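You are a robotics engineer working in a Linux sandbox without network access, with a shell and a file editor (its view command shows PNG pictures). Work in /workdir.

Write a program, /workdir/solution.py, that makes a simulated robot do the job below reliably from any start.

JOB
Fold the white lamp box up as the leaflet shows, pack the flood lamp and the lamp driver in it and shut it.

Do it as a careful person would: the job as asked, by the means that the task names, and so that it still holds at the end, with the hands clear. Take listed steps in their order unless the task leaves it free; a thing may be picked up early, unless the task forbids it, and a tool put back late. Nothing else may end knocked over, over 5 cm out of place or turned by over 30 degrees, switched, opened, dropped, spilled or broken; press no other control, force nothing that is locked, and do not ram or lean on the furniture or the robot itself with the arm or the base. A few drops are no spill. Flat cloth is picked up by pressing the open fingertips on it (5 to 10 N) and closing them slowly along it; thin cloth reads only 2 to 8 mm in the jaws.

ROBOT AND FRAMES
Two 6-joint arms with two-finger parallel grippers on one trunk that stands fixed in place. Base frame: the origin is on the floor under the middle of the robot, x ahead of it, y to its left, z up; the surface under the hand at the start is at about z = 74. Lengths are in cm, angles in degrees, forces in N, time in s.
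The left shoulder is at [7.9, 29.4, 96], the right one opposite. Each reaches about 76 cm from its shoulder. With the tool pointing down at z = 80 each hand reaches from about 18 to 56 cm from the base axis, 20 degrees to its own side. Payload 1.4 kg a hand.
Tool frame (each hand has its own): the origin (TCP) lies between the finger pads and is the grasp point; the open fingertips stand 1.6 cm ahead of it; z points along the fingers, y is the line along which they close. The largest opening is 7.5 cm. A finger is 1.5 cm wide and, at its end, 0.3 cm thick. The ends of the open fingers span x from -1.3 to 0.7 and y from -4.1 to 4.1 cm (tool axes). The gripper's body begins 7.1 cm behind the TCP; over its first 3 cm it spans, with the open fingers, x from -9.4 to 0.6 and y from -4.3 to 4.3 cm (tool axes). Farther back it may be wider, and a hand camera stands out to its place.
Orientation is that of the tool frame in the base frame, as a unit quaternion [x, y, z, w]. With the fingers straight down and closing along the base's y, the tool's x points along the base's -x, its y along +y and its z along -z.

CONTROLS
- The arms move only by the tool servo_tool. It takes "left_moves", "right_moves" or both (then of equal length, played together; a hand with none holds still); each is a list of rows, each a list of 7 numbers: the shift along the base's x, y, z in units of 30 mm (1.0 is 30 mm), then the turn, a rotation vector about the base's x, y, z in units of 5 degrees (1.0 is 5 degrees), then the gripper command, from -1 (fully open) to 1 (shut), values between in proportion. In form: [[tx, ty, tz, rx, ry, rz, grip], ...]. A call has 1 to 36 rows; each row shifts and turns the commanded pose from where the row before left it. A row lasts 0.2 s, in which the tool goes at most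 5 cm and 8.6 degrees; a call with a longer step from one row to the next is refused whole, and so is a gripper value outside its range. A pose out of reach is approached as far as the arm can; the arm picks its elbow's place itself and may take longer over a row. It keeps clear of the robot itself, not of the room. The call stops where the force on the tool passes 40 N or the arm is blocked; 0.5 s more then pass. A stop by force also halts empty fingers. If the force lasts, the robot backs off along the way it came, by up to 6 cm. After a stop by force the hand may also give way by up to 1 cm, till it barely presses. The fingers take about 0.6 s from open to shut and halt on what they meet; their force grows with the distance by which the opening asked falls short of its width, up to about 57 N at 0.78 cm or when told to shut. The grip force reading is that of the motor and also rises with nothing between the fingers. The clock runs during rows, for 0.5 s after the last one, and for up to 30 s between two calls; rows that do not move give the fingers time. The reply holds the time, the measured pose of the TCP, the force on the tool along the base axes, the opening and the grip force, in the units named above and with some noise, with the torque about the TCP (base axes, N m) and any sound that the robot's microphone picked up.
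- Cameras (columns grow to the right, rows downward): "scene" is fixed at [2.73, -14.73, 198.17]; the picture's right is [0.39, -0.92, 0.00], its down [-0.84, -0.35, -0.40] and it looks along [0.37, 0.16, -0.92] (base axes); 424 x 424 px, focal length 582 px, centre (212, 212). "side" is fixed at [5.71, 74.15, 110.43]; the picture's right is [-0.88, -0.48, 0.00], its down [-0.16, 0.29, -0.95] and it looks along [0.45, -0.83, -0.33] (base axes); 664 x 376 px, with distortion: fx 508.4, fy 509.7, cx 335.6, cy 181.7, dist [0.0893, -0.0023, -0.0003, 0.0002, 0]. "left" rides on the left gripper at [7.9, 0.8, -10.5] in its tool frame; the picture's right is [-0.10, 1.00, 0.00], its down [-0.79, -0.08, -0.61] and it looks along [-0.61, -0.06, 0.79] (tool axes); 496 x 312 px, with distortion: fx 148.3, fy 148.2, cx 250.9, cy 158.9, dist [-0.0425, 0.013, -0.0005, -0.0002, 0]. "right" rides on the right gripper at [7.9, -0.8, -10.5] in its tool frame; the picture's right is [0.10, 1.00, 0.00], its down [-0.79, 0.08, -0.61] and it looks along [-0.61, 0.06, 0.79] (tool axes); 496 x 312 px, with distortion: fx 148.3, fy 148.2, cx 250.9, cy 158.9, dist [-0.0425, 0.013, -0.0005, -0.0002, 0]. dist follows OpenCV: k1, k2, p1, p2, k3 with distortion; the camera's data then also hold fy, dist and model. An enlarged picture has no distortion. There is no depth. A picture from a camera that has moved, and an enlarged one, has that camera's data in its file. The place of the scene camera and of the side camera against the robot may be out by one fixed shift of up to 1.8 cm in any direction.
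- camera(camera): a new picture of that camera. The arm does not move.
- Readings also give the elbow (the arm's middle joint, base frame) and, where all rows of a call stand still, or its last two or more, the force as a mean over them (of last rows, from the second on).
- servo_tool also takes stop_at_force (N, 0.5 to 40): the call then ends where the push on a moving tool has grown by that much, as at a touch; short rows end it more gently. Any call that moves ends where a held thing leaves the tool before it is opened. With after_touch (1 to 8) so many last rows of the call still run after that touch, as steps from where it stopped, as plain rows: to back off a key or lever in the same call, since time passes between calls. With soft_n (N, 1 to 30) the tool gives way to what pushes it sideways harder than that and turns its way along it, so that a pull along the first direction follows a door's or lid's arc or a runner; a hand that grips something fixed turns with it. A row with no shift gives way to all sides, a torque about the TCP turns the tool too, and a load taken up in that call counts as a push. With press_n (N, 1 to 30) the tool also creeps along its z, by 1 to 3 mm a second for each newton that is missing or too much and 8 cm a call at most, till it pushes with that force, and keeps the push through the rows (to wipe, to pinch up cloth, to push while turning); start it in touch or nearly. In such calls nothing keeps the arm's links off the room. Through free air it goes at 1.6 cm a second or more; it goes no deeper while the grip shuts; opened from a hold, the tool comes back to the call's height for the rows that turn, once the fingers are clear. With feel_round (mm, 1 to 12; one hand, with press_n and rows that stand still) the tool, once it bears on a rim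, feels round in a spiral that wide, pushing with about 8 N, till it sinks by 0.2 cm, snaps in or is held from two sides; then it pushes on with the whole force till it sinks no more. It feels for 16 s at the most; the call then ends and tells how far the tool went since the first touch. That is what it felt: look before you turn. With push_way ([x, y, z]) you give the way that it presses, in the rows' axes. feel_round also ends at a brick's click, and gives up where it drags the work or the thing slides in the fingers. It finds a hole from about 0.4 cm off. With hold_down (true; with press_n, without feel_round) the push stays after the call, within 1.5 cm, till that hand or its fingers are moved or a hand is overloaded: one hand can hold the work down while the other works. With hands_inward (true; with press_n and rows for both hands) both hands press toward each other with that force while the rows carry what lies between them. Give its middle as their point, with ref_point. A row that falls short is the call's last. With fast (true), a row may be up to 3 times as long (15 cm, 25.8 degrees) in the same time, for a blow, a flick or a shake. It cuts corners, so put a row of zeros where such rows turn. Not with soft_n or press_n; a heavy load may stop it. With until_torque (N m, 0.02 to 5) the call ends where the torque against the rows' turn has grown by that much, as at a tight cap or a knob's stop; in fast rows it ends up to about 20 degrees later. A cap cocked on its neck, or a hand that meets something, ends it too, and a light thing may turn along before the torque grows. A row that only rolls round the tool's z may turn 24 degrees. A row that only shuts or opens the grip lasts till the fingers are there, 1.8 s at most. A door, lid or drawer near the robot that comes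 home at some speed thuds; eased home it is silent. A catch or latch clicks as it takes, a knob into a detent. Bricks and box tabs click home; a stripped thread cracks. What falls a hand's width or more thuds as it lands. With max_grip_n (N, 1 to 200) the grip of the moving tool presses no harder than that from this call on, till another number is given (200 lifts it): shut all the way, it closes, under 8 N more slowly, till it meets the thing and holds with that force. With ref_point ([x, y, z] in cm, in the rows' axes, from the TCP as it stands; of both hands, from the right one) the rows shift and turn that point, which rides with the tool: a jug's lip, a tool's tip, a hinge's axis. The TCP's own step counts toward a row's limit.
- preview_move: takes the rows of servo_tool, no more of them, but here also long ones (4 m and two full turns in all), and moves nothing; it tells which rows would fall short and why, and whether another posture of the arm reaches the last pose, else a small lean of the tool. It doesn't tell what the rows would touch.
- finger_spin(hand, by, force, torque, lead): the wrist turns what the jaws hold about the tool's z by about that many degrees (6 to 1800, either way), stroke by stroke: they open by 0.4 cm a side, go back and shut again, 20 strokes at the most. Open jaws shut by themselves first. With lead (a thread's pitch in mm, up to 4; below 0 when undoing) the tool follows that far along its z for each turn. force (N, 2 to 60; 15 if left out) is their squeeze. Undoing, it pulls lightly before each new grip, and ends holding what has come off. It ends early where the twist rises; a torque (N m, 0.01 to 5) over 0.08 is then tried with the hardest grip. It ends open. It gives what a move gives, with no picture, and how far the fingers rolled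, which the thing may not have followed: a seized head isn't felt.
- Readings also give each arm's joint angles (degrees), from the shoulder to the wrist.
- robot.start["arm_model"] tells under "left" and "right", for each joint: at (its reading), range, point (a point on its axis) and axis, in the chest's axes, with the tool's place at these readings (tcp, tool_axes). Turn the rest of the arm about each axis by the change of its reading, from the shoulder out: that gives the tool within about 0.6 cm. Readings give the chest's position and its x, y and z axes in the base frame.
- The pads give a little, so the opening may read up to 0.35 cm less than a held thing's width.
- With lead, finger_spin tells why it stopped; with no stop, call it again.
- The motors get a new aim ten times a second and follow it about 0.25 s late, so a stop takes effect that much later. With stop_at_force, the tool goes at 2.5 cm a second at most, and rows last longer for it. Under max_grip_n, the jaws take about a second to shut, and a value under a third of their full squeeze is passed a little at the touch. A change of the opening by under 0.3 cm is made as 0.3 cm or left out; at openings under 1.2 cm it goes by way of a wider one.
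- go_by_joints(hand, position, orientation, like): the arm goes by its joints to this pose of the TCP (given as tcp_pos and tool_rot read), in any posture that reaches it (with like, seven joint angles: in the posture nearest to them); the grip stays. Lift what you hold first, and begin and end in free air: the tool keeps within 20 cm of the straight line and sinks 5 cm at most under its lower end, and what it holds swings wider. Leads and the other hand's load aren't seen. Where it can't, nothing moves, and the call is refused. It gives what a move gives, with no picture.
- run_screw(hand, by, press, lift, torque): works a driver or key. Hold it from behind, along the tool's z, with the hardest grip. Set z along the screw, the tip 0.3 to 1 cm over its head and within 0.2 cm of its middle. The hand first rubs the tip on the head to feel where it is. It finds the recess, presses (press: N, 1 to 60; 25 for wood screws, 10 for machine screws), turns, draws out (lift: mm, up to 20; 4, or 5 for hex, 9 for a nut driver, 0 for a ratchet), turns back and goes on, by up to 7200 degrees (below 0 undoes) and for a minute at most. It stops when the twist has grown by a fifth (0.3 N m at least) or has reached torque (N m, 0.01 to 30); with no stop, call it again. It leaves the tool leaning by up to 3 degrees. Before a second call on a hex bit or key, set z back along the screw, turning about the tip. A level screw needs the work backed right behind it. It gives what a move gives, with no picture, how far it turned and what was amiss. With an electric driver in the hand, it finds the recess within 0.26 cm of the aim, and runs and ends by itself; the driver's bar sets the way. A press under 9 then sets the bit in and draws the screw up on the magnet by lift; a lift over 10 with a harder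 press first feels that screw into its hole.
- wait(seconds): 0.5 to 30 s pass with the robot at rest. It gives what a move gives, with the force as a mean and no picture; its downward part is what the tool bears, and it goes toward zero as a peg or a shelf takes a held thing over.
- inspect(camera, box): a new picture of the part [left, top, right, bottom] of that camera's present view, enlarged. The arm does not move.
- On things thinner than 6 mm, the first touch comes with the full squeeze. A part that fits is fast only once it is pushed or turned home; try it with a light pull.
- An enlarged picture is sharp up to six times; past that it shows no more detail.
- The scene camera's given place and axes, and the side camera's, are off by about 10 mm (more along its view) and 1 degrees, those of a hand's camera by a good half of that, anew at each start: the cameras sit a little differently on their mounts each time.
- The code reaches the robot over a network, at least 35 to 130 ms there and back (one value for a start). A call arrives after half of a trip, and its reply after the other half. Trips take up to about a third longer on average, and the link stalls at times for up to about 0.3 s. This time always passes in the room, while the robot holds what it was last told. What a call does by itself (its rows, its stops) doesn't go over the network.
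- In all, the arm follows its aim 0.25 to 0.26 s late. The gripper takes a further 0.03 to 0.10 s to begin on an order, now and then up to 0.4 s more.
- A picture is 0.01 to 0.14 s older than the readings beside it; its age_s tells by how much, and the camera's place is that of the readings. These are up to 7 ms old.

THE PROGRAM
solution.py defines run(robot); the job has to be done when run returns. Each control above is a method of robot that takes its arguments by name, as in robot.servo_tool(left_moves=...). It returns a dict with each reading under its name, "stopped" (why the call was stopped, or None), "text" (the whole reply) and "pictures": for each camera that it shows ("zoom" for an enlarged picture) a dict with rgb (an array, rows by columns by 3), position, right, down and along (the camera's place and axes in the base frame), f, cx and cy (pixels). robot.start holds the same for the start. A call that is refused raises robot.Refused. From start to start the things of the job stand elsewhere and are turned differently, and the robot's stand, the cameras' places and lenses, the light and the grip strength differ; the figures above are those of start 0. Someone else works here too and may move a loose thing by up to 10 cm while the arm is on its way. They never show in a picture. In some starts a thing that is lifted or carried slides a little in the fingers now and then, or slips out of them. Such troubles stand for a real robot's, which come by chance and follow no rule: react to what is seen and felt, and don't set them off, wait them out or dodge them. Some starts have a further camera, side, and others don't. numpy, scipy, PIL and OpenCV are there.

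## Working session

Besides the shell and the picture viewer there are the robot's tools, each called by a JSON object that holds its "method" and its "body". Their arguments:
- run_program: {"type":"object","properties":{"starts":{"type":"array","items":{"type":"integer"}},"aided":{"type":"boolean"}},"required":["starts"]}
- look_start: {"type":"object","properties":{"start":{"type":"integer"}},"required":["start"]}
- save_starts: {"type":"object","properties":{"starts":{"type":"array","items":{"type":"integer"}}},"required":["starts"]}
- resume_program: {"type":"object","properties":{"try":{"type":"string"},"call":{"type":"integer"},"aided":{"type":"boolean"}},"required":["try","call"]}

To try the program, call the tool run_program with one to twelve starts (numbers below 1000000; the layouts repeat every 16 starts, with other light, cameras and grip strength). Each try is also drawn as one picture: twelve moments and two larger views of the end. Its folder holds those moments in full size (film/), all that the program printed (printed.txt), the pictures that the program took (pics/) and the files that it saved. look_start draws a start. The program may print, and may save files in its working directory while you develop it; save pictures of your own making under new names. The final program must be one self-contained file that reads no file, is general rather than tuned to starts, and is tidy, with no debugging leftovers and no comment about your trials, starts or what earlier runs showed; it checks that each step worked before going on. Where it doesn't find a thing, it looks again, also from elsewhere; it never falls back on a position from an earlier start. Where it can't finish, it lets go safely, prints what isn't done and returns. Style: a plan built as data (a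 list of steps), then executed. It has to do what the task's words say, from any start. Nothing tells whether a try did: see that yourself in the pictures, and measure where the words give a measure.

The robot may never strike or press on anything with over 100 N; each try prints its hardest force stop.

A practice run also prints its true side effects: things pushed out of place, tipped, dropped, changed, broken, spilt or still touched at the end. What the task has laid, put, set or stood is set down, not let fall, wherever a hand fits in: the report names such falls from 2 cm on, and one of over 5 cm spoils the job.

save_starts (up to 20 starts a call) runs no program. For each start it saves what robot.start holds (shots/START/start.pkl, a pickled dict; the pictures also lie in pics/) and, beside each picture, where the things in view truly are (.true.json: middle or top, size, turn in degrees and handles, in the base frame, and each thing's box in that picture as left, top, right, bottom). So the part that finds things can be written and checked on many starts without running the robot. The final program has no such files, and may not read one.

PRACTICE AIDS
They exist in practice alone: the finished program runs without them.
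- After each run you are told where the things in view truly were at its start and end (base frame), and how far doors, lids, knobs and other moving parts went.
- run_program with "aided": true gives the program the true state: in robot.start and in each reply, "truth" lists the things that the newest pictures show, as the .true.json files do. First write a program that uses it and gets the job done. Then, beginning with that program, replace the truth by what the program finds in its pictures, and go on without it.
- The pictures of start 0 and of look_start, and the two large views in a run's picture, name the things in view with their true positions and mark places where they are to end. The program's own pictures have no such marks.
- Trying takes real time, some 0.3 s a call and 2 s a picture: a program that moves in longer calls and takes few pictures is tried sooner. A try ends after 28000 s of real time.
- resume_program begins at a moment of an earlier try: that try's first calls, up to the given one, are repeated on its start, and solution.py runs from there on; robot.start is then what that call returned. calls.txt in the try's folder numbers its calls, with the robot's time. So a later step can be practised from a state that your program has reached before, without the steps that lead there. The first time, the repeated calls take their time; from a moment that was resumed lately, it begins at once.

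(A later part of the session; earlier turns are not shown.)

```bash
cd /workdir && cat src/f_job.py src/g_fold.py
```

```text
class Table:
    """What the pictures have shown of the table: where it is bare, and where its near edge runs."""

    def __init__(self, views, blank):
        self.grid = table_grid(1.0)
        bare = np.zeros(self.grid.shape[:2], bool)
        for view in views:
            bare |= view.read(view.card(), view.project(self.grid)) < -0.9
        bare = cv2.medianBlur(np.uint8(bare), 3)
        self.edge = float(np.percentile(np.argmax(bare[:, 26:106], axis=0), 30))
        self.bare = cv2.morphologyEx(bare | self.covered([blank], 1.0), cv2.MORPH_CLOSE, np.ones((11, 11)))
        self.bare[self.grid[..., 0] < self.edge] = 0
        self.room = cv2.distanceTransform(self.bare, cv2.DIST_L2, 5)
        ahead = self.bare | (self.grid[..., 0] < self.edge + 8) | (np.abs(self.grid[..., 1]) > 40)
        self.room_ahead = cv2.distanceTransform(np.uint8(ahead), cv2.DIST_L2, 5)

    def cells(self, points):
        return (np.asarray(points)[..., 1::-1] - self.grid[0, 0, 1::-1]).astype(np.float32)

    def covered(self, frames, margin):
        """The cells that the flat blank covers, or nearly, in any of these places."""
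        outside = np.ones(self.grid.shape[:2], np.uint8)
        for frame in frames:
            for panel in PANELS.values():
                cv2.fillPoly(outside, [np.int32(self.cells(frame.to_base(np.c_[panel[3], np.zeros(len(panel[3]))])).round())], 0)
        return np.uint8(cv2.distanceTransform(outside, cv2.DIST_L2, 5) <= margin)

    def read(self, image, points):
        return View.read(image, self.cells(np.reshape(points, (-1, 3))) + 0.5).min()

    def clearance(self, frame):
        return self.read(self.room_ahead, frame.to_base(OUTLINE))

    def has_room(self, pose):
        """Whether the fingertips are over bare table, and the hand clear of what stands behind."""
        return self.read(self.room, pose.tip) > 2.5 and self.read(self.room_ahead, pose.tip + pose.axes @ vec(-9.8, 0, -5.9)) > 1

    def backed_off(self, frame, clearance):
        """The frame, drawn toward the robot till the flat blank is that far from whatever stands behind it."""
        for back in np.arange(0, 20, 0.25):
            drawn = Frame(frame.x - back, frame.y, frame.yaw)
            if self.clearance(drawn) >= clearance:
                return drawn
        return frame

    def route(self, start, goal):
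        """Places of the blank on its way to the goal."""
        first, last, spin = start.to_base(MIDDLE), goal.to_base(MIDDLE), wrap(goal.yaw - start.yaw)
        count = int(max(abs(spin) / 5, np.linalg.norm(last - first) / 2)) + 1
        route = [start]
        for k in range(1, count + 1):
            yaw = start.yaw + spin * k / count
            frame = Frame(*(first + (last - first) * k / count - turn(z=yaw) @ MIDDLE)[:2], yaw)
            route.append(self.backed_off(frame, min(2.5, self.clearance(start) + 0.5 * k)))
        return route


BASE = Frame()
EDGE_PAIRS = [(x, 0, yaw, half) for x, half in ((7.6, 12.93), (-7.6, 12.93), (17.4, 12.98), (3, 21.15), (-3, 21.15)) for yaw in (0, 180)] \
    + [(7.79, y, yaw, 19.06) for y in (3.4, -3.4) for yaw in (90, -90)]
EDGE_POSTURES = [(yaw, ahead, -4) for ahead in (0, -15, 15, -30) for yaw in (0, -30, 30)]
FINGER_HALF = 0.3


class Job:
    """The robot's skills and what it knows of the box."""

    def __init__(self, robot):
        self.robot, self.arms = robot, Arms(robot)
        self.eyes = Eyes(robot, self.arms)
        self.box, self.table, self.items = None, None, {}

    def go(self, ways, frame=None, **pace):
        """Moves the hands through poses, given as such or as the arguments of Frame.pose."""
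        frame = frame or self.box
        return self.arms.move({side: [pose if isinstance(pose, Pose) else frame.pose(side, *pose) for pose in way]
                               for side, way in ways.items()}, **pace)

    def both(self, way, frame=None, **pace):
        return self.go({side: way for side in NAME}, frame, **pace)

    def survey(self):
        self.both([(32, 17, 20, 0, -5, 5, WIDEST)], BASE, step=4.5)
        views = [self.eyes.look(side) for side in NAME]
        blank = self.eyes.find_blank(views)
        middle = blank.to_base(MIDDLE)
        spot = Frame(np.clip(middle[0], 30, 40), np.clip(middle[1], -9, 9))
        for pose in ((-1, 13, 13, -50, 0, 22), (0, 13, 13, 20, -12, 35), (2, 16, 14, 0, -32, 5)):
            self.both([(*pose, WIDEST)], spot, step=4.5)
            views += [self.eyes.look(side) for side in NAME]
        self.box = self.eyes.find_blank(views[2:], blank)
        for view in views:
            self.eyes.place(view)
        self.table, self.views = Table(views, self.box), views
        for view in views:
            for name, item in find_items(view).items():
                if name not in self.items or item.misfit < self.items[name].misfit:
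                    self.items[name] = item

    def plan_stroke(self, route):
        """Two opposite edges by which the hands can take the flat blank farthest along the route."""
        def reach(side, frames, half, posture):
            poses = (frame.pose(side, 0, half + 1, 0, *posture) for frame in frames)
            return next((k for k, (frame, pose) in enumerate(zip(frames, poses))
                         if abs(wrap(frame.yaw)) > 68 or not (self.table.has_room(pose) and self.arms[side].allows(pose))), len(frames))
        plans = []
        for x, y, yaw, half in EDGE_PAIRS:
            frames = [frame.moved(x, y, yaw) for frame in route]
            postures = {side: max(EDGE_POSTURES, key=lambda posture: reach(side, frames, half, posture)) for side in NAME}
            plans.append((frames[:min(reach(side, frames, half, postures[side]) for side in NAME)], half + FINGER_HALF, postures))
        return max(plans, key=lambda plan: len(plan[0]))

    def stroke(self, frames, half, postures):
        """Two fingertips slide on the table with the blank between them."""
        def poses(frame, *way):
            return {side: [frame.pose(side, 0, half + away, z, *postures[side], 0, (0, -squeeze, -press))
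                           for away, z, squeeze, press in way] for side in NAME}
        self.go(poses(frames[0], (1.2, 7, 0, 0), (1.2, 1, 0, 0)))
        self.go(poses(frames[0], (1.2, 0, 0, 0), (1.2, 0, 0, 5), (0, 0, 5, 5)), step=0.45)
        ways = {}
        for side in NAME:
            way = [poses(frame, (0, 0, 4, 5))[side][0] for frame in frames]
            pulls = np.gradient([pose.tip for pose in way], axis=0)
            pulls *= 3 / np.maximum(np.linalg.norm(pulls, axis=1, keepdims=True), 0.3)
            ways[side] = [pose._replace(push=pose.push + pull) for pose, pull in zip(way, pulls)] + [way[-1]]
        self.go(ways, step=1.0)
        self.go(poses(frames[-1], (0, 0, -3, 5), (0.5, 0, -2, 0), (1.5, 1, 0, 0), (2, 6, 0, 0)))

    def look_at_blank(self, guess):
        spot = Frame(*guess.to_base(MIDDLE)[:2])
        spot = Frame(np.clip(spot.x, 30, 40), np.clip(spot.y, -9, 9))
        self.both([(1, 13, 12, 0, -8, 15, WIDEST)], spot, step=4.5)
        self.box = self.eyes.find_blank([self.eyes.look(side) for side in NAME], guess)

    def blank_goal(self):
        """Crosswise before the robot, turned the shorter way."""
        side = LEFT if wrap(self.box.yaw) > 0 else RIGHT
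        return self.table.backed_off(Frame(max(34, self.table.edge + 12), -4 * side, 88 * side), 2.5)

    def work_place(self):
        """Where the box stands once its front and back are up."""
        return Frame(40.5, 0, 0)

    def place_blank(self, goal):
        for _ in range(5):
            if abs(wrap(goal.yaw - self.box.yaw)) < 8 and abs(goal.x - self.box.x) < 2.5 and abs(goal.y - self.box.y) < 3.5:
                return
            route = self.table.route(self.box, goal)
            frames, half, postures = self.plan_stroke(route)
            self.stroke(frames, half, postures)
            self.look_at_blank(route[len(frames) - 1])

    def stand_by(self, side):
        """A pose up and out of the way."""
        return BASE.pose(side, 32, 24, 16, gap=self.arms[side].aim.gap)

    def grasps(self, side, item, lean=-25):
        """The frames from which this hand can take the item across a width that fits, the handiest first."""
        frames = [(item.frame.moved(0, 0, yaw), item.size[1 - yaw // 90 % 2]) for yaw in (0, 90, 180, 270)]
        return sorted([(frame, width) for frame, width in frames if width < 6 and all(
            self.arms[side].allows(frame.pose(side, 0, 0, z, 0, lean)) for z in (0, 9))], key=lambda grasp: abs(wrap(grasp[0].yaw + 25 * side)))

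    def look_closely(self, side, name):
        view = self.eyes.look(side)
        middle = view.project(self.items[name].frame.to_base([0, 0, 1]))
        left, top = np.clip(middle - [80, 50], 0, [336, 212]).astype(int).tolist()
        item = find_items(self.eyes.look(side, [left, top, left + 160, top + 100])).get(name) or find_items(view).get(name)
        if item:
            self.items[name] = item
        return item

    def pick(self, side, name):
        frame, width = self.grasps(side, self.items[name])[0]
        self.go({side: [(0, 0, 9, 0, -25, 0, WIDEST)], -side: [self.stand_by(-side)]}, frame, step=4.5)
        self.look_closely(side, name)
        frame, width = self.grasps(side, self.items[name])[0]
        self.go({side: [(0, 0, 4, 0, -25, 0, WIDEST)]}, frame)
        self.go({side: [(0, 0, 0.8, 0, -25, 0, WIDEST)] + [(0, 0, 0.8, 0, -25, 0, gap) for gap in (width + 1, width, width - 1, width - 1)]}, frame, step=1.0)
        self.go({side: [(0, 0, 2.5, 0, -25, 0, width - 1)]}, frame, step=1.0)
        return width

    def park(self, goal):
        """Sets the lamp and the driver aside where the blank would sweep over them."""
        grid = self.table.grid
        busy = self.table.covered(self.table.route(self.box, goal), 6.5) | (np.hypot(grid[..., 0] - goal.x, grid[..., 1]) < 30)
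        for name, item in list(self.items.items()):
            if not self.table.read(np.float32(busy), item.frame.origin):
                continue
            side = LEFT if item.frame.y > 0 else RIGHT
            spots = grid[(busy == 0) & (self.table.room > 6) & (grid[..., 0] > 31) & (grid[..., 0] < 52)]
            spot = Frame(*min(spots, key=lambda point: np.linalg.norm(point[:2] - [40, 33 * side]))[:2])
            width = self.pick(side, name)
            self.go({side: [(0, 0, 2.5, 0, -25, 0, width - 1)]}, spot)
            self.go({side: [(0, 0, 0.7, 0, -25, 0, gap) for gap in (width - 1, width - 1, width + 1, WIDEST, WIDEST)]}, spot, step=0.5)
            self.go({side: [(0, 0, 9, 0, -25, 0, WIDEST)]}, spot)
            self.items[name] = item._replace(frame=spot)
def between(first, last, spacing=15):
    return np.linspace(first, last, int(abs(last - first) / spacing) + 2)


def outside(angle, radius):
    """Where a fingertip touches the outside of a panel folded by this angle: across from its crease, and above."""
    return radius * cos(angle) + FINGER_HALF * sin(angle), radius * sin(angle) - FINGER_HALF * cos(angle)


def press_down(job, side, frame, x, y, ahead, out, other):
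    """One hand comes down on the card and keeps it pressed on the table, while the other goes to its own start."""
    job.go({side: [(x, y, 9, 0, ahead, out), (x, y, 1, 0, ahead, out)], -side: [other]}, frame)
    job.go({side: [(x, y, CARD, 0, ahead, out, 0, (0, 0, -force)) for force in (0, 15)]}, frame, step=0.45)


def flick(job, side, frame, x, edge, radius, ahead=0):
    """A fingertip pushes against a flat panel's cut edge and carries it up by friction."""
    def pose(y, z, push=0, press=0):
        return x, y, z, 0, ahead * np.clip((z - 2) / 2.5, 0, 1), -5, 0, (0, -push, -press)
    y = edge + FINGER_HALF
    job.go({side: [pose(y + 1, 2), pose(y + 1, 1)]}, frame)
    job.go({side: [pose(y + 1, 0), pose(y + 1, 0, 0, 5), pose(y, 0, 10, 5)]}, frame, step=0.45)
    z = frame.from_base(job.arms[side].pose().tip)[2]
    way = [pose(y, z, 10, press) for press in (3.5, 2, 0.5, -1)]
    way += [pose(y + radius * (cos(angle) - 1), z + radius * sin(angle), push) for angle, push in ((10, 10), (20, 10), (30, 10), (45, 9), (62, 5))]
    job.go({side: way + [pose(y - 0.85 * radius, 0.8 * radius, 1)]}, frame, step=2)
    job.go({side: [pose(y - 0.5 * radius, 0.95 * radius), (x, y + 2, 5, 0, ahead / 2, 30)]}, frame)


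def hoist(job, side, frame, x, ahead, crease, edge, angle):
    """Pinches the raised end of a row of panels, swings the row up about its first crease, drawn taut, and lets it back."""
    def pose(at, pull, gap=0.0, beyond=0.0):
        radius = edge - crease - 1.8 + beyond
        return (x, crease + radius * cos(at), radius * sin(at), 0, ahead * min(at / 50, 1), np.interp(at, (10, 100), (45, 0)), gap,
                (0, pull * cos(at), pull * sin(at)))
    job.go({side: [(x, edge + 0.6, 5.1, 0, 0, 45, 4), (x, edge - 2.2, 2.3, 0, 0, 45, 4)]}, frame, step=2)
    job.go({side: [(x, edge - 2.2, 2.3, 0, 0, 45, gap) for gap in (3, 2, 1, 0, 0, 0)]}, frame)
    job.go({side: [pose(at, 5) for at in between(20, angle, 10)] + [pose(angle, 5)] + [pose(at, 3) for at in between(angle, 55, 20)]}, frame, step=2.5)
    job.go({side: [pose(55, 0, 3)] * 3 + [pose(55, 0, 3, 4)]}, frame)


def crosswise(job):
    """The side on which the lid lies, and a frame with the left hand's +y or the right hand's -y toward its end of the blank."""
    side = LEFT if wrap(job.box.yaw) > 0 else RIGHT
    return side, job.box.moved(0, 0, -90 * side)


def wall_arc(x, first, last, force, leans):
    """A fingertip on the outside of the front or back wall takes it from one angle to another."""
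    way = []
    for angle in between(first, last):
        across, z = outside(angle, 4.2)
        slant = np.interp(angle, (0, 90, 120), (150, 60, 30))
        way.append((x, HALF_WIDTH + across, z, 0, 0, np.interp(angle, (40, 90, 130), leans), 0, (0, -force * sin(slant), -force * cos(slant))))
    return way


def lift_back(job):
    side, frame = crosswise(job)
    press_down(job, -side, frame, 0, -1.5, 0, 32, (0, 29, 9))
    for _ in range(5):
        if job.angles['tuck'] + job.angles['lid'] + job.angles['back'] > 15:
            break
        flick(job, side, frame, 0, 26.85, 5.6)
        job.see()
    hoist(job, side, frame, 0, -20, HALF_WIDTH, 26.85, 106)
    job.go({-side: [(0, -1.5, 1, 0, 0, 32), (0, 8, 9, 0, 0, 25)]}, frame)
    job.see()


def fold_front_and_back(job):
    lid_side, frame = crosswise(job)
    side = -lid_side
    job.go({lid_side: [(0, 12, 23, 0, -20, 30), (0, 3, 19, 0, -15, 20)], side: [(2.5, 15, 9)]}, frame)
    press_down(job, lid_side, frame, 0.5, 1.5, 0, 20, (2.5, 15, 9))
    for _ in range(5):
        if job.angles['front'] > 20:
            break
        flick(job, side, frame, 2.5, 11.27, HEIGHT)
        job.see()
    leans = (50, 35, 45)
    job.go({side: [(0, 13, 3, 0, 0, 45)] + wall_arc(0, 12, 90, 1, leans) + wall_arc(0, 100, 145, 4, leans)}, frame, step=2)
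    across, z = outside(152, 4.2)
    job.go({side: [(0, HALF_WIDTH + across, z, 0, 0, out, 0, (0, 0, -force)) for out, force in ((45, 8), (58, 14))]}, frame, step=0.6)
    job.go({lid_side: [(0.5, 1.5, 1, 0, 0, 20), (0, 3, 12, 0, -10, 20), (0, 8, 22, 0, -20, 35), (0, 22, 23, 0, -15, 45), (0, 27, 14, 0, 0, 45), (0, 23, 5, 0, 0, 55), (0, 13, 3, 0, 0, 55)]}, frame)
    leans = (55, 42, 30)
    job.go({lid_side: wall_arc(0, 40, 90, 1, leans) + wall_arc(0, 100, 138, 4, leans)}, frame, step=1.5)
    job.go({side: [(0, HALF_WIDTH + across, z, 0, 0, 58)] + wall_arc(0, 140, 70, 0, (65, 65, 62)) + [(0, 14, 4, 0, 0, 60), (0, 22, 10, 0, 0, 30)]}, frame, step=2)
    job.go({lid_side: [(0, HALF_WIDTH + across, z, 0, 0, 30, 0, (0, -1, -force)) for force in (6, 15)]}, frame, step=0.6)
    job.robot.wait(seconds=10)
    job.go({lid_side: wall_arc(0, 150, 70, 0, leans) + [(0, 15, 5, 0, 0, 45), (0, 22, 12, 0, 0, 10)]}, frame, step=1.5)
    job.see()


def turn_box(job):
    """The hand on the lid's side takes the front wall and turns the box till the lid is away from the robot."""
    side, frame = crosswise(job)
    start, goal = job.box, job.work_place()

    def pose(box, z, gap):
        return box.pose(side, -HALF_WIDTH - 0.2, 2.8, z, -90, 0, 22, gap)
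    job.go({side: [(-4, 20, 25, 0, -25, 15), (-5, -2, 25, 0, -25, 0, 6), pose(start, 13, 6), pose(start, 8, 6)], -side: [job.stand_by(-side)]}, frame)
    job.go({side: [pose(start, 4, gap) for gap in (6, 4, 2, 1, 0, 0)]}, step=1.5)
    route = [Frame(*(start.origin + (goal.origin - start.origin) * share ** 2)[:2], wrap(start.yaw) * (1 - share)) for share in np.linspace(0, 1, 10)]
    job.go({side: [pose(box, 4, 0) for box in route] + [pose(goal, 4, gap) for gap in (0, 2, 4, 4)] + [pose(goal, 9, 4)]}, step=2, swing=5)
    job.go({side: [(-6, 16, 13, -30, -10, 15)]}, goal)
    job.box = goal
    job.see()


EAR_POSTURES = {'back': ((25, 7, 47), (20, -12, 55), (25, -44, 40), (22, -48, 33)),
                'front': ((66, -20, 33), (65, -12, 32), (64, -5, 31), (62, 5, 30))}
EAR_OVERFOLD = {'back': 158, 'front': 148}
WALL_SIGN = {'back': 1, 'front': -1}
HOLD_BY_FRONT, HOLD_CLEAR = (-2.2, 3.4, 0, -22, 17), (-0.5, 3.9, -85, -14, 27)
ROW = ('outer', 'top', 'inner')


def way_in(hold):
    """From above the box down to just over its floor, along the fingers."""
    x, y, yaw, ahead, out = hold
    return [(x + back * sin(ahead), y + across * sin(out) - 0.3, z, yaw, ahead, out) for z, back, across in ((13, 5, 4), (5, 2, 0), (1, 0, 0))]


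def hold_floor(job, side, hold):
    """A fingertip pins the floor."""
    job.go({side: way_in(hold), -side: [(-3, 22, 13, 0, -25, 15)]})
    job.go({side: [(*hold[:2], CARD, *hold[2:], 0, (0, 0, -force)) for force in (0, 15)]}, step=0.45)
    job.see()


def leave_floor(job, side, hold):
    job.go({side: way_in(hold)[::-1]})


def fold_ear(job, side, wall):
    """A fingertip takes an ear far round its upright crease, and lets it spring back."""
    name, sign = f'{NAME[side]} {wall} ear', WALL_SIGN[wall]

    def pose(angle, force=0.0, radius=3.2, off=0.0):
        angles = {**job.angles, f'left {wall} ear': angle, wall: np.interp(angle, (90, 150), (job.angles[wall], min(job.angles[wall], 62)))}
        tip = on_panel(angles, f'left {wall} ear', (sign * (HALF_WIDTH + np.interp(angle, (90, 150), (2.6, 2.1))), EAR_HINGE + radius, -0.35 - off))
        low = max(2.9 - tip[2], 0) * (angle < 90)
        tip += vec(sign * cos(angles[wall]) / sin(angles[wall]), 0, 1) * low
        posture = [np.interp(angle, (0, 45, 90, 150), values) for values in zip(*EAR_POSTURES[wall])]
        return (*tip, *posture, 0, (-sign * force * cos(angle), -force * sin(angle), 0))
    start = min(job.angles[name], 90)
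    entry = pose(start, 0, 7, 1.5)
    job.go({side: [(entry[0], max(entry[1], 16), 8, entry[3], min(entry[4], -3), entry[5]), entry, pose(start, 0, 3.2, 1.2)]})
    last = EAR_OVERFOLD[wall]
    job.go({side: [pose(angle, np.interp(angle, (0, 150), (1, 2.5))) for angle in between(start, last)] + [pose(last, 2.5)] * 14}, step=1.2)
    job.go({side: [pose(angle) for angle in between(last - 8, 70, 20)] + [(pose(70)[0], 15, 6, *pose(70)[3:])]}, step=2)
    job.see()


def right_front(job, side):
    """Pushes the front wall upright, from outside, near its end."""
    posture = (66, -25, 40)

    def pose(angle, y, force=0.0):
        across, z = outside(angle, 3.6)
        return -HALF_WIDTH - across - 0.3, y, z, *posture, 0, (force, 0, 0)
    start = job.angles['front'] - 22
    job.go({side: [(-9, 20, 10, *posture), pose(start, 13), pose(start, 6.8)]})
    job.go({side: [pose(angle, 6.8, 1.5) for angle in between(start, 95)] + [pose(95, 6.8, 1.5)] * 3}, step=1)
    job.go({side: [pose(60, 6.8), pose(60, 13), (-7, 20, 12, 30, -25, 30)]}, step=2.5)
    job.see()


def right_back(job, side):
    """Pushes the back wall upright, from outside, reaching in under the lid's wing."""
    def pose(angle, y, force=0.0):
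        across, z = outside(angle, 3.6)
        return HALF_WIDTH + across + 0.3, y, z + (y - 7) * 0.3, 0, 4, 67, 0, (-force, 0, 0)
    start = job.angles['back'] - 22
    job.go({side: [(3, 21, 11, 0, -15, 45), pose(start, 16), pose(start, 12), pose(start, 7)]})
    job.go({side: [pose(angle, 7, 1.5) for angle in between(start, 104)] + [pose(104, 7, 1.5)] * 8}, step=1)
    job.go({side: [pose(66, 7), pose(66, 12), pose(66, 16), (3, 22, 10, 0, -10, 40)]}, step=2.5)
    job.see()


def jaws(job, side, stages):
    """Poses of a hand that closes across a side wall. A stage: the upper fingertip's y and z, opening, outward lean and push."""
    def pose(y, z, gap, out, push=0, press=0):
        place = job.box.pose(side, -1.7, y + gap / 2 * cos(out), z - gap / 2 * sin(out), gap=gap, push=(0, -push, -press))
        return place._replace(axes=job.box.axes @ turn(-side * out) @ turn(y=-26) @ DOWN)
    return {side: [pose(*stage) for stage in stages]}


def flick_side(job, side):
    """Lifts the inner wall's end off the table."""
    for _ in range(5):
        if job.angles[f'{NAME[side]} inner'] > 22:
            break
        flick(job, side, job.box, -2.5, 21.3, 6, -20)
        job.see()


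def lift_side(job, side):
    hoist(job, side, job.box, -2, -24, HALF_LENGTH, 21.3, 92)
    job.see()


def crease_top(job, side):
    """The shut fingers take the row of side panels upright by the inner wall, and then iron its narrow top flat."""
    arc = [(HALF_LENGTH + radius * cos(angle), radius * sin(angle), 0, 65) for angle, radius in ((45, 8.1), (60, 8.2), (75, 8.3), (90, 8.5))]
    job.go(jaws(job, side, ((22, 10, 0, 45), (20, 5.5, 0, 60), (15.5, 4.3, 0, 64))))
    job.go(jaws(job, side, arc + [(6.9, 8.2, 0, 65), (6.6, 7, 0, 65)]), step=1.2)
    job.go(jaws(job, side, ((6.6, 6.4, 0, 65, 2, 3), (6.6, 6.1, 0, 65, 6, 21))), step=0.5)
    job.robot.wait(seconds=4)
    job.see()
    job.go(jaws(job, side, ((6.6, 6.1, 0, 65, 1, 2), (7.6, 7.6, 0, 65), (11, 9, 0, 65))), step=1.5)


def roll_side(job, side):
    """The lower fingertip backs the outer wall, while the upper one rolls the inner wall down over the ears."""
    job.go(jaws(job, side, ((12, 9.5, 6, 62), (9, 8.4, 6, 62), (6.2, 7.4, 5.6, 60))), step=1.5)
    job.go(jaws(job, side, ((4.9, 7.4, 5.7, 47), (4.9, 6.5, 5, 42), (5, 5.3, 4.3, 34), (5.3, 4.2, 3.6, 22), (5.8, 3.3, 2.9, 12),
                            (6.4, 2.8, 2.3, 4), (7.2, 2.8, 1.5, 0))), step=0.6, swing=4)
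    job.go(jaws(job, side, [(8, 3, 0.7, 0)] * 3))


def lock_side(job, side):
    """Pinches the rolled wall and pushes it down till its tab clicks into the floor's slot."""
    job.go(jaws(job, side, [(8.35, 3, 0, 0)] * 4), max_grip_n=15)
    for force in (16, 21, 26):
        job.go(jaws(job, side, [(8.35, 3, 0, 0, 0, force)] * 2), step=0.4)
        if 'click' in job.arms.reading['text']:
            break
    job.robot.wait(seconds=3)
    job.go(jaws(job, side, [(8.35, 2.6, 0, 0, 0, 13)]), step=1)
    job.see()


def leave_wall(job, side):
    job.go(jaws(job, side, [(6.85, 2.6, 3, 0, 0, 3), (6.85, 2.6, 3, 0), (6.85, 2.8, 3, 0)]), max_grip_n=200)
    job.go({side: [(-4.5, 8.35, 9, 0, -26, 0, 3), (-3, 19, 13, 0, -25, 15)]}, step=2)
    job.see()
```

```bash
cd /workdir && cat src/d_view.py src/d_witems.py src/e_eyes.py dev/tools.py
```

```text
class View:
    """A picture with its camera. axes holds the picture's right, down and viewing direction as columns."""

    def __init__(self, picture):
        self.rgb = np.asarray(picture['rgb'], np.float32)
        self.place = vec(*picture['position'])
        self.axes = Rotation.from_matrix(np.array([picture[k] for k in ('right', 'down', 'along')], float).T).as_matrix()
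        self.focal = vec(picture['f'], picture.get('fy') or picture['f'])
        self.centre = vec(picture['cx'], picture['cy'])
        self.lens = vec(*picture['dist']) if picture.get('dist') is not None else np.zeros(5)
        red, green, _ = cv2.split(cv2.GaussianBlur(self.rgb, (0, 0), 0.8))
        self.green = (green - red) / (green + red + 6)
        self.light = self.rgb[..., 0].copy()
        self.clear = np.ones(self.light.shape, np.float32)

    def nudged(self, change):
        """The camera's place and axes after a small shift and turn."""
        return self.place + change[:3], turn(*change[3:6]) @ self.axes

    def project(self, points, camera=None):
        """Pixel positions; far outside the picture for what lies behind or beside the camera."""
        place, axes = camera or (self.place, self.axes)
        local = (points - place) @ axes
        depth = np.maximum(local[..., 2], 0.4 * np.linalg.norm(local[..., :2], axis=-1) + 1e-6)
        x, y = local[..., 0] / depth, local[..., 1] / depth
        k1, k2, p1, p2, k3 = self.lens
        r2 = x * x + y * y
        scale = 1 + r2 * (k1 + r2 * (k2 + r2 * k3))
        bent = np.stack([x * scale + 2 * p1 * x * y + p2 * (r2 + 2 * x * x), y * scale + p1 * (r2 + 2 * y * y) + 2 * p2 * x * y], -1)
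        return bent * self.focal + self.centre

    def on_level(self, pixel, z):
        """The point at height z that shows at this pixel."""
        flat = (np.asarray(pixel) - self.centre) / self.focal
        flat = cv2.undistortPoints(flat.reshape(1, 1, 2), np.eye(3), self.lens).ravel()
        ray = self.axes @ np.r_[flat, 1]
        return self.place + ray * (z - self.place[2]) / min(ray[2], -1e-3)

    @staticmethod
    def read(image, pixels):
        """Values at pixel positions, 0 outside the picture."""
        grid = (pixels.reshape(len(pixels), -1, 2) - 0.5).astype(np.float32)
        return cv2.remap(image, grid[..., 0], grid[..., 1], cv2.INTER_LINEAR).reshape(pixels.shape[:-1] + image.shape[2:])

    def card(self):
        """1 where the picture shows something white, -1 where it shows the green table, else 0."""
        table = self.green > 0.14
        white = (self.green < 0.07) & (self.light > 0.6 * np.percentile(self.light, 97))
        return (white.astype(np.float32) - table) * self.clear


def table_grid(cell, xs=(0.0, 90.0), ys=(-66.0, 66.0), z=TABLE):
    x, y = np.meshgrid(np.arange(*xs, cell), np.arange(*ys, cell), indexing='ij')
    return np.stack([x, y, np.full_like(x, z)], -1)


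def search_blank(view):
    """The best place for the flat blank in one picture, over all places and headings, and its score."""
    cell, half = 0.5, 52
    grid = table_grid(cell, (-10, 76), (-62, 62))
    seen = view.read(view.card(), view.project(grid))
    best = (0.0, None)
    for yaw in range(-180, 180, 3):
        shape = np.zeros((2 * half + 1, 2 * half + 1), np.uint8)
        for panel in PANELS.values():
            corners = (np.c_[panel[3], np.zeros(len(panel[3]))] - MIDDLE) @ turn(z=yaw).T / cell + half
            cv2.fillPoly(shape, [np.int32(corners[:, 1::-1].round())], 1)
        inside = shape - cv2.erode(shape, np.ones((15, 15)))
        outside = cv2.dilate(shape, np.ones((11, 11))) - shape
        scores = [cv2.matchTemplate(seen, np.float32(band / band.sum()), cv2.TM_CCORR) for band in (inside, outside)]
        score = np.minimum(scores[0], -scores[1])
        i, j = np.unravel_index(np.argmax(score), score.shape)
        if score[i, j] > best[0]:
            best = (float(score[i, j]), Frame(*(grid[i + half, j + half] - turn(z=yaw) @ MIDDLE)[:2], yaw))
    return best


def image_normals(view, points, outward, along, camera):
    """Pixel positions of edge points, and the unit direction across the edge, pointing outward."""
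    pixels = view.project(points, camera)
    tangent = view.project(points + 0.05 * along, camera) - pixels
    normal = np.c_[tangent[:, 1], -tangent[:, 0]] / (np.linalg.norm(tangent, axis=1)[:, None] + 1e-9)
    return pixels, normal * np.sign(np.sum((view.project(points + 0.05 * outward, camera) - pixels) * normal, axis=1))[:, None]


def fit_outline(view, blank):
    """Moves the camera till the flat blank's outline lies on the edges between card and table.

    Returns the camera's place and axes in the blank's frame, or None if too little of the outline fits.
    """
    points, outward = blank.to_base(OUTLINE), OUTWARD @ blank.axes.T
    change, index = np.zeros(6), np.arange(len(points))
    for reach in (18, 12, 8, 5, 3, 3):
        pixels, normal = image_normals(view, points, outward, np.cross([0, 0, 1], outward), view.nudged(change))
        steps = np.arange(-reach - 4, reach + 4.1, 0.5)
        line = pixels[:, None] + normal[:, None] * steps[:, None]
        light, green, clear = (view.read(image, line) for image in (view.light, view.green, view.clear))
        drop = (light[:, 5:-11] - light[:, 11:-5]) / (light[:, :-16] + 20)
        drop *= (green[:, 16:] > 0.12) & (green[:, :-16] < 0.08) & (clear[:, 16:] * clear[:, :-16] > 0.99)
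        best = np.argmax(drop * (1 - 0.5 * np.abs(steps[8:-8]) / reach), axis=1)
        found = drop[index, best] > 0.25
        if found.sum() < 60:
            return None
        near = np.arange(-5, 6)
        slope = np.maximum(light[index[:, None], best[:, None] + 7 + near] - light[index[:, None], best[:, None] + 9 + near], 0) ** 2
        target = pixels + normal * (steps[8:-8][best] + 0.5 * slope @ near / (slope.sum(axis=1) + 1e-9))[:, None]

        def misfit(c):
            across = np.sum((view.project(points[found], view.nudged(c)) - target[found]) * normal[found], axis=1)
            return np.r_[across, c * vec(0.3, 0.3, 0.3, 0.1, 0.1, 0.1)]
        result = least_squares(misfit, change, loss='cauchy', f_scale=max(0.4, reach / 8))
        change = result.x
    if np.sum(np.abs(result.fun[:-6]) < 0.7) < max(110, 0.8 * found.sum()):
        return None
    place, axes = view.nudged(change)
    return blank.from_base(place), blank.axes.T @ axes


LAMP, DRIVER = 'flood lamp', 'lamp driver'
SIZE = {LAMP: vec(5.6, 5.0, 2.4), DRIVER: vec(7.0, 3.2, 1.8)}
ROUNDING = {LAMP: 0.55, DRIVER: 0.25}
COMPASS = np.array([(cos(a), sin(a)) for a in range(0, 360, 15)])


class Item(NamedTuple):
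    """The lamp or the driver as seen: its place, its size along that frame's axes, and how badly that fits."""
    frame: Frame
    size: np.ndarray
    misfit: float


def fit_item(view, name, size, reach, middle, scale):
    """Fits a rounded block to a silhouette, given by how far it reaches in each direction of the picture."""
    core = corners((-0.5, 0.5), (-0.5, 0.5), (0, 1)) * (size - 2 * ROUNDING[name]) + [0, 0, ROUNDING[name]]

    def misfit(values):
        return ((view.project(Frame(*values).to_base(core)) @ COMPASS.T).max(axis=0) - reach) / scale + ROUNDING[name]
    result = min((least_squares(misfit, [*middle[:2], yaw], x_scale=[1, 1, 15], max_nfev=12) for yaw in (0, 60, 120)),
                 key=lambda fit: fit.cost)
    return Item(Frame(*result.x), size, float(np.sqrt(np.mean(result.fun ** 2))))


def find_items(view):
    """The lamp and the driver, by name, as far as this picture shows them."""
    white = np.percentile(view.light, 99)
    solid = (view.green < 0.11) & (view.light < 0.7 * white) | (view.clear == 0)
    grain = np.ones((1 + 2 * int(view.focal[0] / 300),) * 2, np.uint8)
    found = {}
    for contour in cv2.findContours(cv2.morphologyEx(np.uint8(solid), cv2.MORPH_OPEN, grain), cv2.RETR_LIST, cv2.CHAIN_APPROX_NONE)[0]:
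        pixels = contour[:, 0] + 0.5
        reach = (pixels @ COMPASS.T).max(axis=0) + 0.3
        middle = view.on_level((pixels.min(axis=0) + pixels.max(axis=0)) / 2, TABLE + 1)
        scale = view.focal[0] / ((middle - view.place) @ view.axes[:, 2])
        if not (4 < (reach[:12] + reach[12:]).max() / scale < 16 and 8 < middle[0] < 70 and -64 < middle[1] < 54) \
                or cv2.contourArea(contour, True) > 0 or view.read(view.clear, pixels).min() < 0.7 \
                or pixels.min() < 1 or np.any(pixels.max(axis=0) > np.array(view.light.shape[::-1]) - 1):
            continue
        name, item = min(((name, fit_item(view, name, SIZE[name], reach, middle, scale)) for name in SIZE), key=lambda fit: fit[1].misfit)
        if item.misfit < (found[name].misfit if name in found else 0.2 + 0.5 / scale):
            found[name] = item
    return found
FINGER = ((1.6, -0.5, 0.27), (-1.0, -3.1, 0.7), (-2.6, -5.2, 1.3), (-4.3, -9.0, 2.0), (-7.0, -9.8, 2.5))


def hand_parts(gap, whole):
    """Convex pieces of a hand in its tool frame: those its own camera sees, or the whole of it."""
    parts = [np.vstack([corners((x, 0.6), (k * gap / 2, k * (gap / 2 + thick)), (z,)) for z, x, thick in pair])
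             for k in (1, -1) for pair in zip(FINGER, FINGER[1:])]
    parts.append(corners((-9.8, 0.8), (-4.8, 4.8), (-5.6, -9.5)))
    if whole:
        parts += [corners((-7.6, -1.1), (-3.3, 3.3), (-9, -21)), corners((-2, 8), (-1.4, 1.4), (-11.4, -13)),
                  corners((7, 10.8), (-2.2, 2.2), (-10, -13.7))]
    return parts


class HandCamera:
    """A hand's camera: its mount as told, and what has been learned about the mount's error."""

    def __init__(self, arm, picture):
        view = View(picture)
        self.arm, self.error = arm, np.zeros(6)
        self.place, self.axes = (view.place - arm.place) @ arm.axes, arm.axes.T @ view.axes

    def mount(self, error):
        return self.place + error[:3], turn(*error[3:]) @ self.axes

    def joints(self, view):
        """The arm's joint readings when this picture was taken."""
        axes = view.axes @ self.axes.T
        return inverse(self.arm.side, view.place - axes @ self.place, axes)[0]

    def pose(self, joints, joint_errors, mount_error):
        place, axes = forward(self.arm.side, joints + joint_errors)[:2]
        mount_place, mount_axes = self.mount(mount_error)
        return place + axes @ mount_place, axes @ mount_axes


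class Eyes:
    """Takes pictures, learns the errors of joints and camera mounts from them, and finds things."""

    def __init__(self, robot, arms):
        self.robot, self.arms = robot, arms
        self.cameras = {side: HandCamera(arms[side], robot.start['pictures'][NAME[side]]) for side in NAME}
        self.sightings, self.blanks = [], []

    def look(self, side, part=None):
        """A new picture of a hand's camera, placed where the camera truly is, with the hands masked."""
        camera = self.cameras[side]
        if part:
            view = View(self.robot.inspect(camera=NAME[side], box=part)['pictures']['zoom'])
        else:
            view = View(self.robot.camera(camera=NAME[side])['pictures'][NAME[side]])
        view.side, view.joints = side, camera.joints(view)
        self.place(view)
        for arm in self.arms.values():
            self.mask(view, arm, whole=arm.side != side)
        return view

    def place(self, view):
        camera = self.cameras[view.side]
        view.place, view.axes = camera.pose(view.joints, camera.arm.errors, camera.error)

    @staticmethod
    def mask(view, arm, whole):
        place, axes, joints, _ = forward(arm.side, (arm.joints if whole else view.joints) + arm.errors)
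        parts = [part @ axes.T + place for part in hand_parts(arm.gap, whole)]
        if whole:
            cube = corners(*[(-3.6, 3.6)] * 3)
            parts += [cube + a + (b - a) * t for a, b in zip(joints[2:4], joints[3:5]) for t in np.linspace(0, 1, 6)]
        hidden = np.zeros(view.light.shape, np.uint8)
        for part in parts:
            if np.max((part - view.place) @ view.axes[:, 2] / np.linalg.norm(part - view.place, axis=1)) > 0.4:
                cv2.fillConvexPoly(hidden, cv2.convexHull(np.int32(view.project(part))), 1)
        view.clear[cv2.dilate(hidden, np.ones((7, 7))) > 0] = 0

    def find_blank(self, views, guess=None):
        """The flat blank's place from pictures taken while it lay still. Each of them also calibrates its arm."""
        seen = []
        for view in views:
            fit = guess and fit_outline(view, guess)
            if not fit:
                score, rough = search_blank(view)
                fit = score > 0.25 and fit_outline(view, rough)
            if fit:
                axes = view.axes @ fit[1].T
                yaw = np.degrees(np.arctan2(axes[1, 0], axes[0, 0]))
                guess = Frame(*(view.place - turn(z=yaw) @ fit[0])[:2], yaw)
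                seen.append((view.side, view.joints, *fit, len(self.blanks)))
        if not seen:
            return None
        self.sightings += seen
        self.blanks.append(vec(guess.x, guess.y, guess.yaw))
        self.calibrate()
        for view in views:
            self.place(view)
        return Frame(*self.blanks[-1])

    def calibrate(self):
        spread = vec(1.0, 1.5, 1.5, 2.0, 2.0, 3.0, 0.4, 0.4, 0.4, 0.4, 0.4, 0.4)

        def misfit(values):
            errors, blanks = dict(zip(NAME, values[:24].reshape(2, 12))), [Frame(*b) for b in values[24:].reshape(-1, 3)]
            terms = [errors[side] / spread for side in NAME]
            for side, joints, place, axes, when in self.sightings:
                told_place, told_axes = self.cameras[side].pose(joints, errors[side][:6], errors[side][6:])
                terms += [(blanks[when].to_base(place) - told_place) / 0.18, turn_of(blanks[when].axes @ axes @ told_axes.T) / 0.35]
            return np.concatenate(terms)
        first = np.concatenate([np.r_[self.arms[side].errors, self.cameras[side].error] for side in NAME] + self.blanks)
        result = least_squares(misfit, first, loss='soft_l1', f_scale=2.0, max_nfev=12)
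        for side, errors in zip(NAME, result.x[:24].reshape(2, 12)):
            self.arms[side].correct(errors[:6])
            self.cameras[side].error = errors[6:]
        self.blanks = list(result.x[24:].reshape(-1, 3))
        self.fit = result.fun


import os, pickle, re, time
np.set_printoptions(precision=1, suppress=True, linewidth=220)
START = int(re.findall(r'start(\d+)', os.getcwd())[-1]) if 'start' in os.getcwd() else 0
def short(n): return ''.join(w[0] for w in n.split()) if ' ' in n else n
TRUE = {'front wall': 'front', 'back wall': 'back', 'lid': 'lid', 'tuck flap': 'tuck'}
for _n in NAME.values(): TRUE.update({f'{_n} {a}': f'{_n} {b}' for a, b in (('front ear',) * 2, ('back ear',) * 2, ('lid wing', 'wing'), ('outer wall', 'outer'), ('wall top', 'top'), ('inner wall', 'inner'))})
class Spy:
    """passes calls on, keeps the truth and a log"""
    def __init__(s, robot):
        s.r, s.start, s.Refused, s.T, s.log, s.n = robot, robot.start, robot.Refused, {}, open('log.txt', 'w'), 0; s.note(robot.start); s.clock = 0
    def note(s, r):
        t = r.get('truth') or []
        for x in (t['things'] if isinstance(t, dict) else t): s.T[x['name']] = x
        s.clock = r.get('clock', getattr(s, 'clock', 0))
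    def __getattr__(s, name):
        def call(**k):
            r = getattr(s.r, name)(**k); s.note(r); s.n += 1
            odd = [l for l in r['text'].split('\n') if l and not l.startswith(('left_', 'right_', 'chest', 'clock', 'stops so far', 'truth')) and 'joints allow' not in l]
            if name in ('servo_tool', 'wait') and (odd or r['stopped']): s.say('  TEXT', (' | '.join(odd) or r['stopped'])[:230])
            return r
        return call
    def say(s, *a): print(f'{s.n}:{s.clock:.0f}s', *a, file=s.log, flush=True)
    def box(s):
        b = s.T.get('white lamp box'); return b and Frame(*b['centre'][:2], wrap(b['yaw'] + 90))
    def angles(s): return {v: s.T['white lamp box ' + k]['now'] for k, v in TRUE.items() if 'white lamp box ' + k in s.T}
    def state(s):
        b = s.box(); return '' if not b else f"box {b.x:.1f} {b.y:.1f} {b.yaw:.0f} t{s.T['white lamp box']['tilt']} " + ' '.join(f'{short(k)}={v:.0f}' for k, v in s.angles().items() if abs(v) > .9)
def tab(robot, name='right'):
    a = robot.angles(); o, t, i = (a[f'{name} {k}'] for k in ('outer', 'top', 'inner')); d = lambda a: vec(cos(a), sin(a))
    p = vec(8.584, .1) + 6.183 * d(o) + .492 * d(o + t) + 6.237 * d(o + t + i); robot.say(f'   tab {p[0]:.2f} {p[1]:.2f}', o, t, i)
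def fr(f): return 'None' if f is None else f'({f.x:.1f},{f.y:.1f},{f.yaw:.1f})'
def watch(job):
    """log every move"""
    move = job.arms.move
    def logged(ways, **k):
        ok = move(ways, **k); F = job.box or BASE
        with open('joints.pkl', 'ab') as f:
            for s in ways: a = job.arms[s]; pickle.dump((job.robot.n, s, a.wanted, a.lead, a.joints, a.aim.push, a.force, ok, a.gap), f)
        job.robot.say(' ', *[f"{NAME[s][0]}{F.from_base(job.arms[s].pose().tip)}e{job.arms[s].pose().tip - job.arms[s].aim.tip}F{job.arms[s].force.round().astype(int)}" for s in ways], job.robot.state()); return ok
    job.arms.move = logged
def keep(view, tag, job):
    d = {k: v for k, v in vars(view).items() if k in ('place', 'axes', 'focal', 'centre', 'lens', 'side', 'joints')}
    pickle.dump(dict(view=d, rgb=view.rgb.astype(np.uint8), clear=view.clear.astype(np.uint8), truth=dict(job.robot.T), box=job.box and (job.box.x, job.box.y, job.box.yaw), angles=dict(getattr(job, 'angles', {}))), open(f'v_{job.robot.n:03d}_{tag}.pkl', 'wb'))
def prepare(robot):
    robot = Spy(robot); job = Job(robot); watch(job); job.survey(); say = robot.say
    say('blank', fr(job.box), 'true', fr(robot.box()), 'edge', job.table.edge, len(job.eyes.sightings), {short(n): (fr(i.frame), robot.T.get(n, {}).get('centre')) for n, i in job.items.items()})
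    goal = job.blank_goal(); say('goal', fr(goal)); job.park(goal); say('parked', [robot.T.get(n, {}).get('centre') for n in SIZE])
    job.place_blank(goal); say('blank', fr(job.box), 'true', fr(robot.box()), len(job.eyes.sightings)); checkpoint(job, 'placed'); return robot, job

class _P(pickle.Pickler):
    def persistent_id(s, o):
        if isinstance(o, Spy): return 'robot'
        if isinstance(o, type) and globals().get(o.__name__) is o and o.__module__ == __name__: return o.__name__
        if isinstance(o, View) or type(o).__name__ == 'function' and o.__name__ == 'logged': return 'none'
def checkpoint(job, tag=''):
    with open(f'cp_{job.robot.n}.pkl', 'wb') as f:
        reading, job.arms.reading = job.arms.reading, None; _P(f).dump((job, job.robot.n, job.robot.T)); job.arms.reading = reading
    job.robot.say('CP', tag, job.robot.state())
def restore(robot, path):
    robot = Spy(robot)
    class U(pickle.Unpickler):
        def persistent_load(s, k): return robot if k == 'robot' else None if k == 'none' else globals()[k]
    job, robot.n, T = U(open('/workdir/runs/' + path + '.pkl', 'rb')).load(); robot.T = {**T, **robot.T}; vars(job.arms).pop('move', None); watch(job); return robot, job
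PICS = False
def true_see(job, *a, **k):
    """stands in for the tracker"""
    r = job.robot
    job.box, job.angles = r.box() or job.box, {**getattr(job, 'angles', {}), **r.angles()}
    if PICS:
        for side in NAME: keep(job.eyes.look(side), NAME[side], job)
    r.say('SEE', r.state())
Job.true_see = true_see
def snap(job, tag='', cam='scene', size=130):
    v = View(job.robot.start['pictures'][cam] if cam in job.robot.start['pictures'] else job.robot.camera(camera=cam)['pictures'][cam]); c = v.project(job.box.to_base([0, 0, 4])); h, w = v.light.shape
    x, y = int(np.clip(c[0] - size, 0, w - 2 * size)), int(np.clip(c[1] - size * .75, 0, h - size * 1.5))
    n = job.robot.n; im = job.robot.r.inspect(camera=cam, box=[x, y, x + 2 * size, y + int(size * 1.5)])['pictures']['zoom']['rgb']; job.robot.n += 1
    cv2.imwrite(f's_{n:03d}_{tag}.png', np.asarray(im)[..., ::-1])
class slow:
    """with slow(job): every pose is a call of its own"""
    def __init__(s, job, cam=None, size=130): s.job, s.cam, s.size = job, cam, size
    def __enter__(s):
        s.move = move = s.job.arms.move
        def each(ways, **k):
            for n in range(max(map(len, ways.values()))):
                ok = move({side: [w[min(n, len(w) - 1)]] for side, w in ways.items()}, **k)
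                if s.cam: snap(s.job, '', s.cam, s.size)
            return ok
        s.job.arms.move = each
    def __exit__(s, *a): s.job.arms.move = s.move
```

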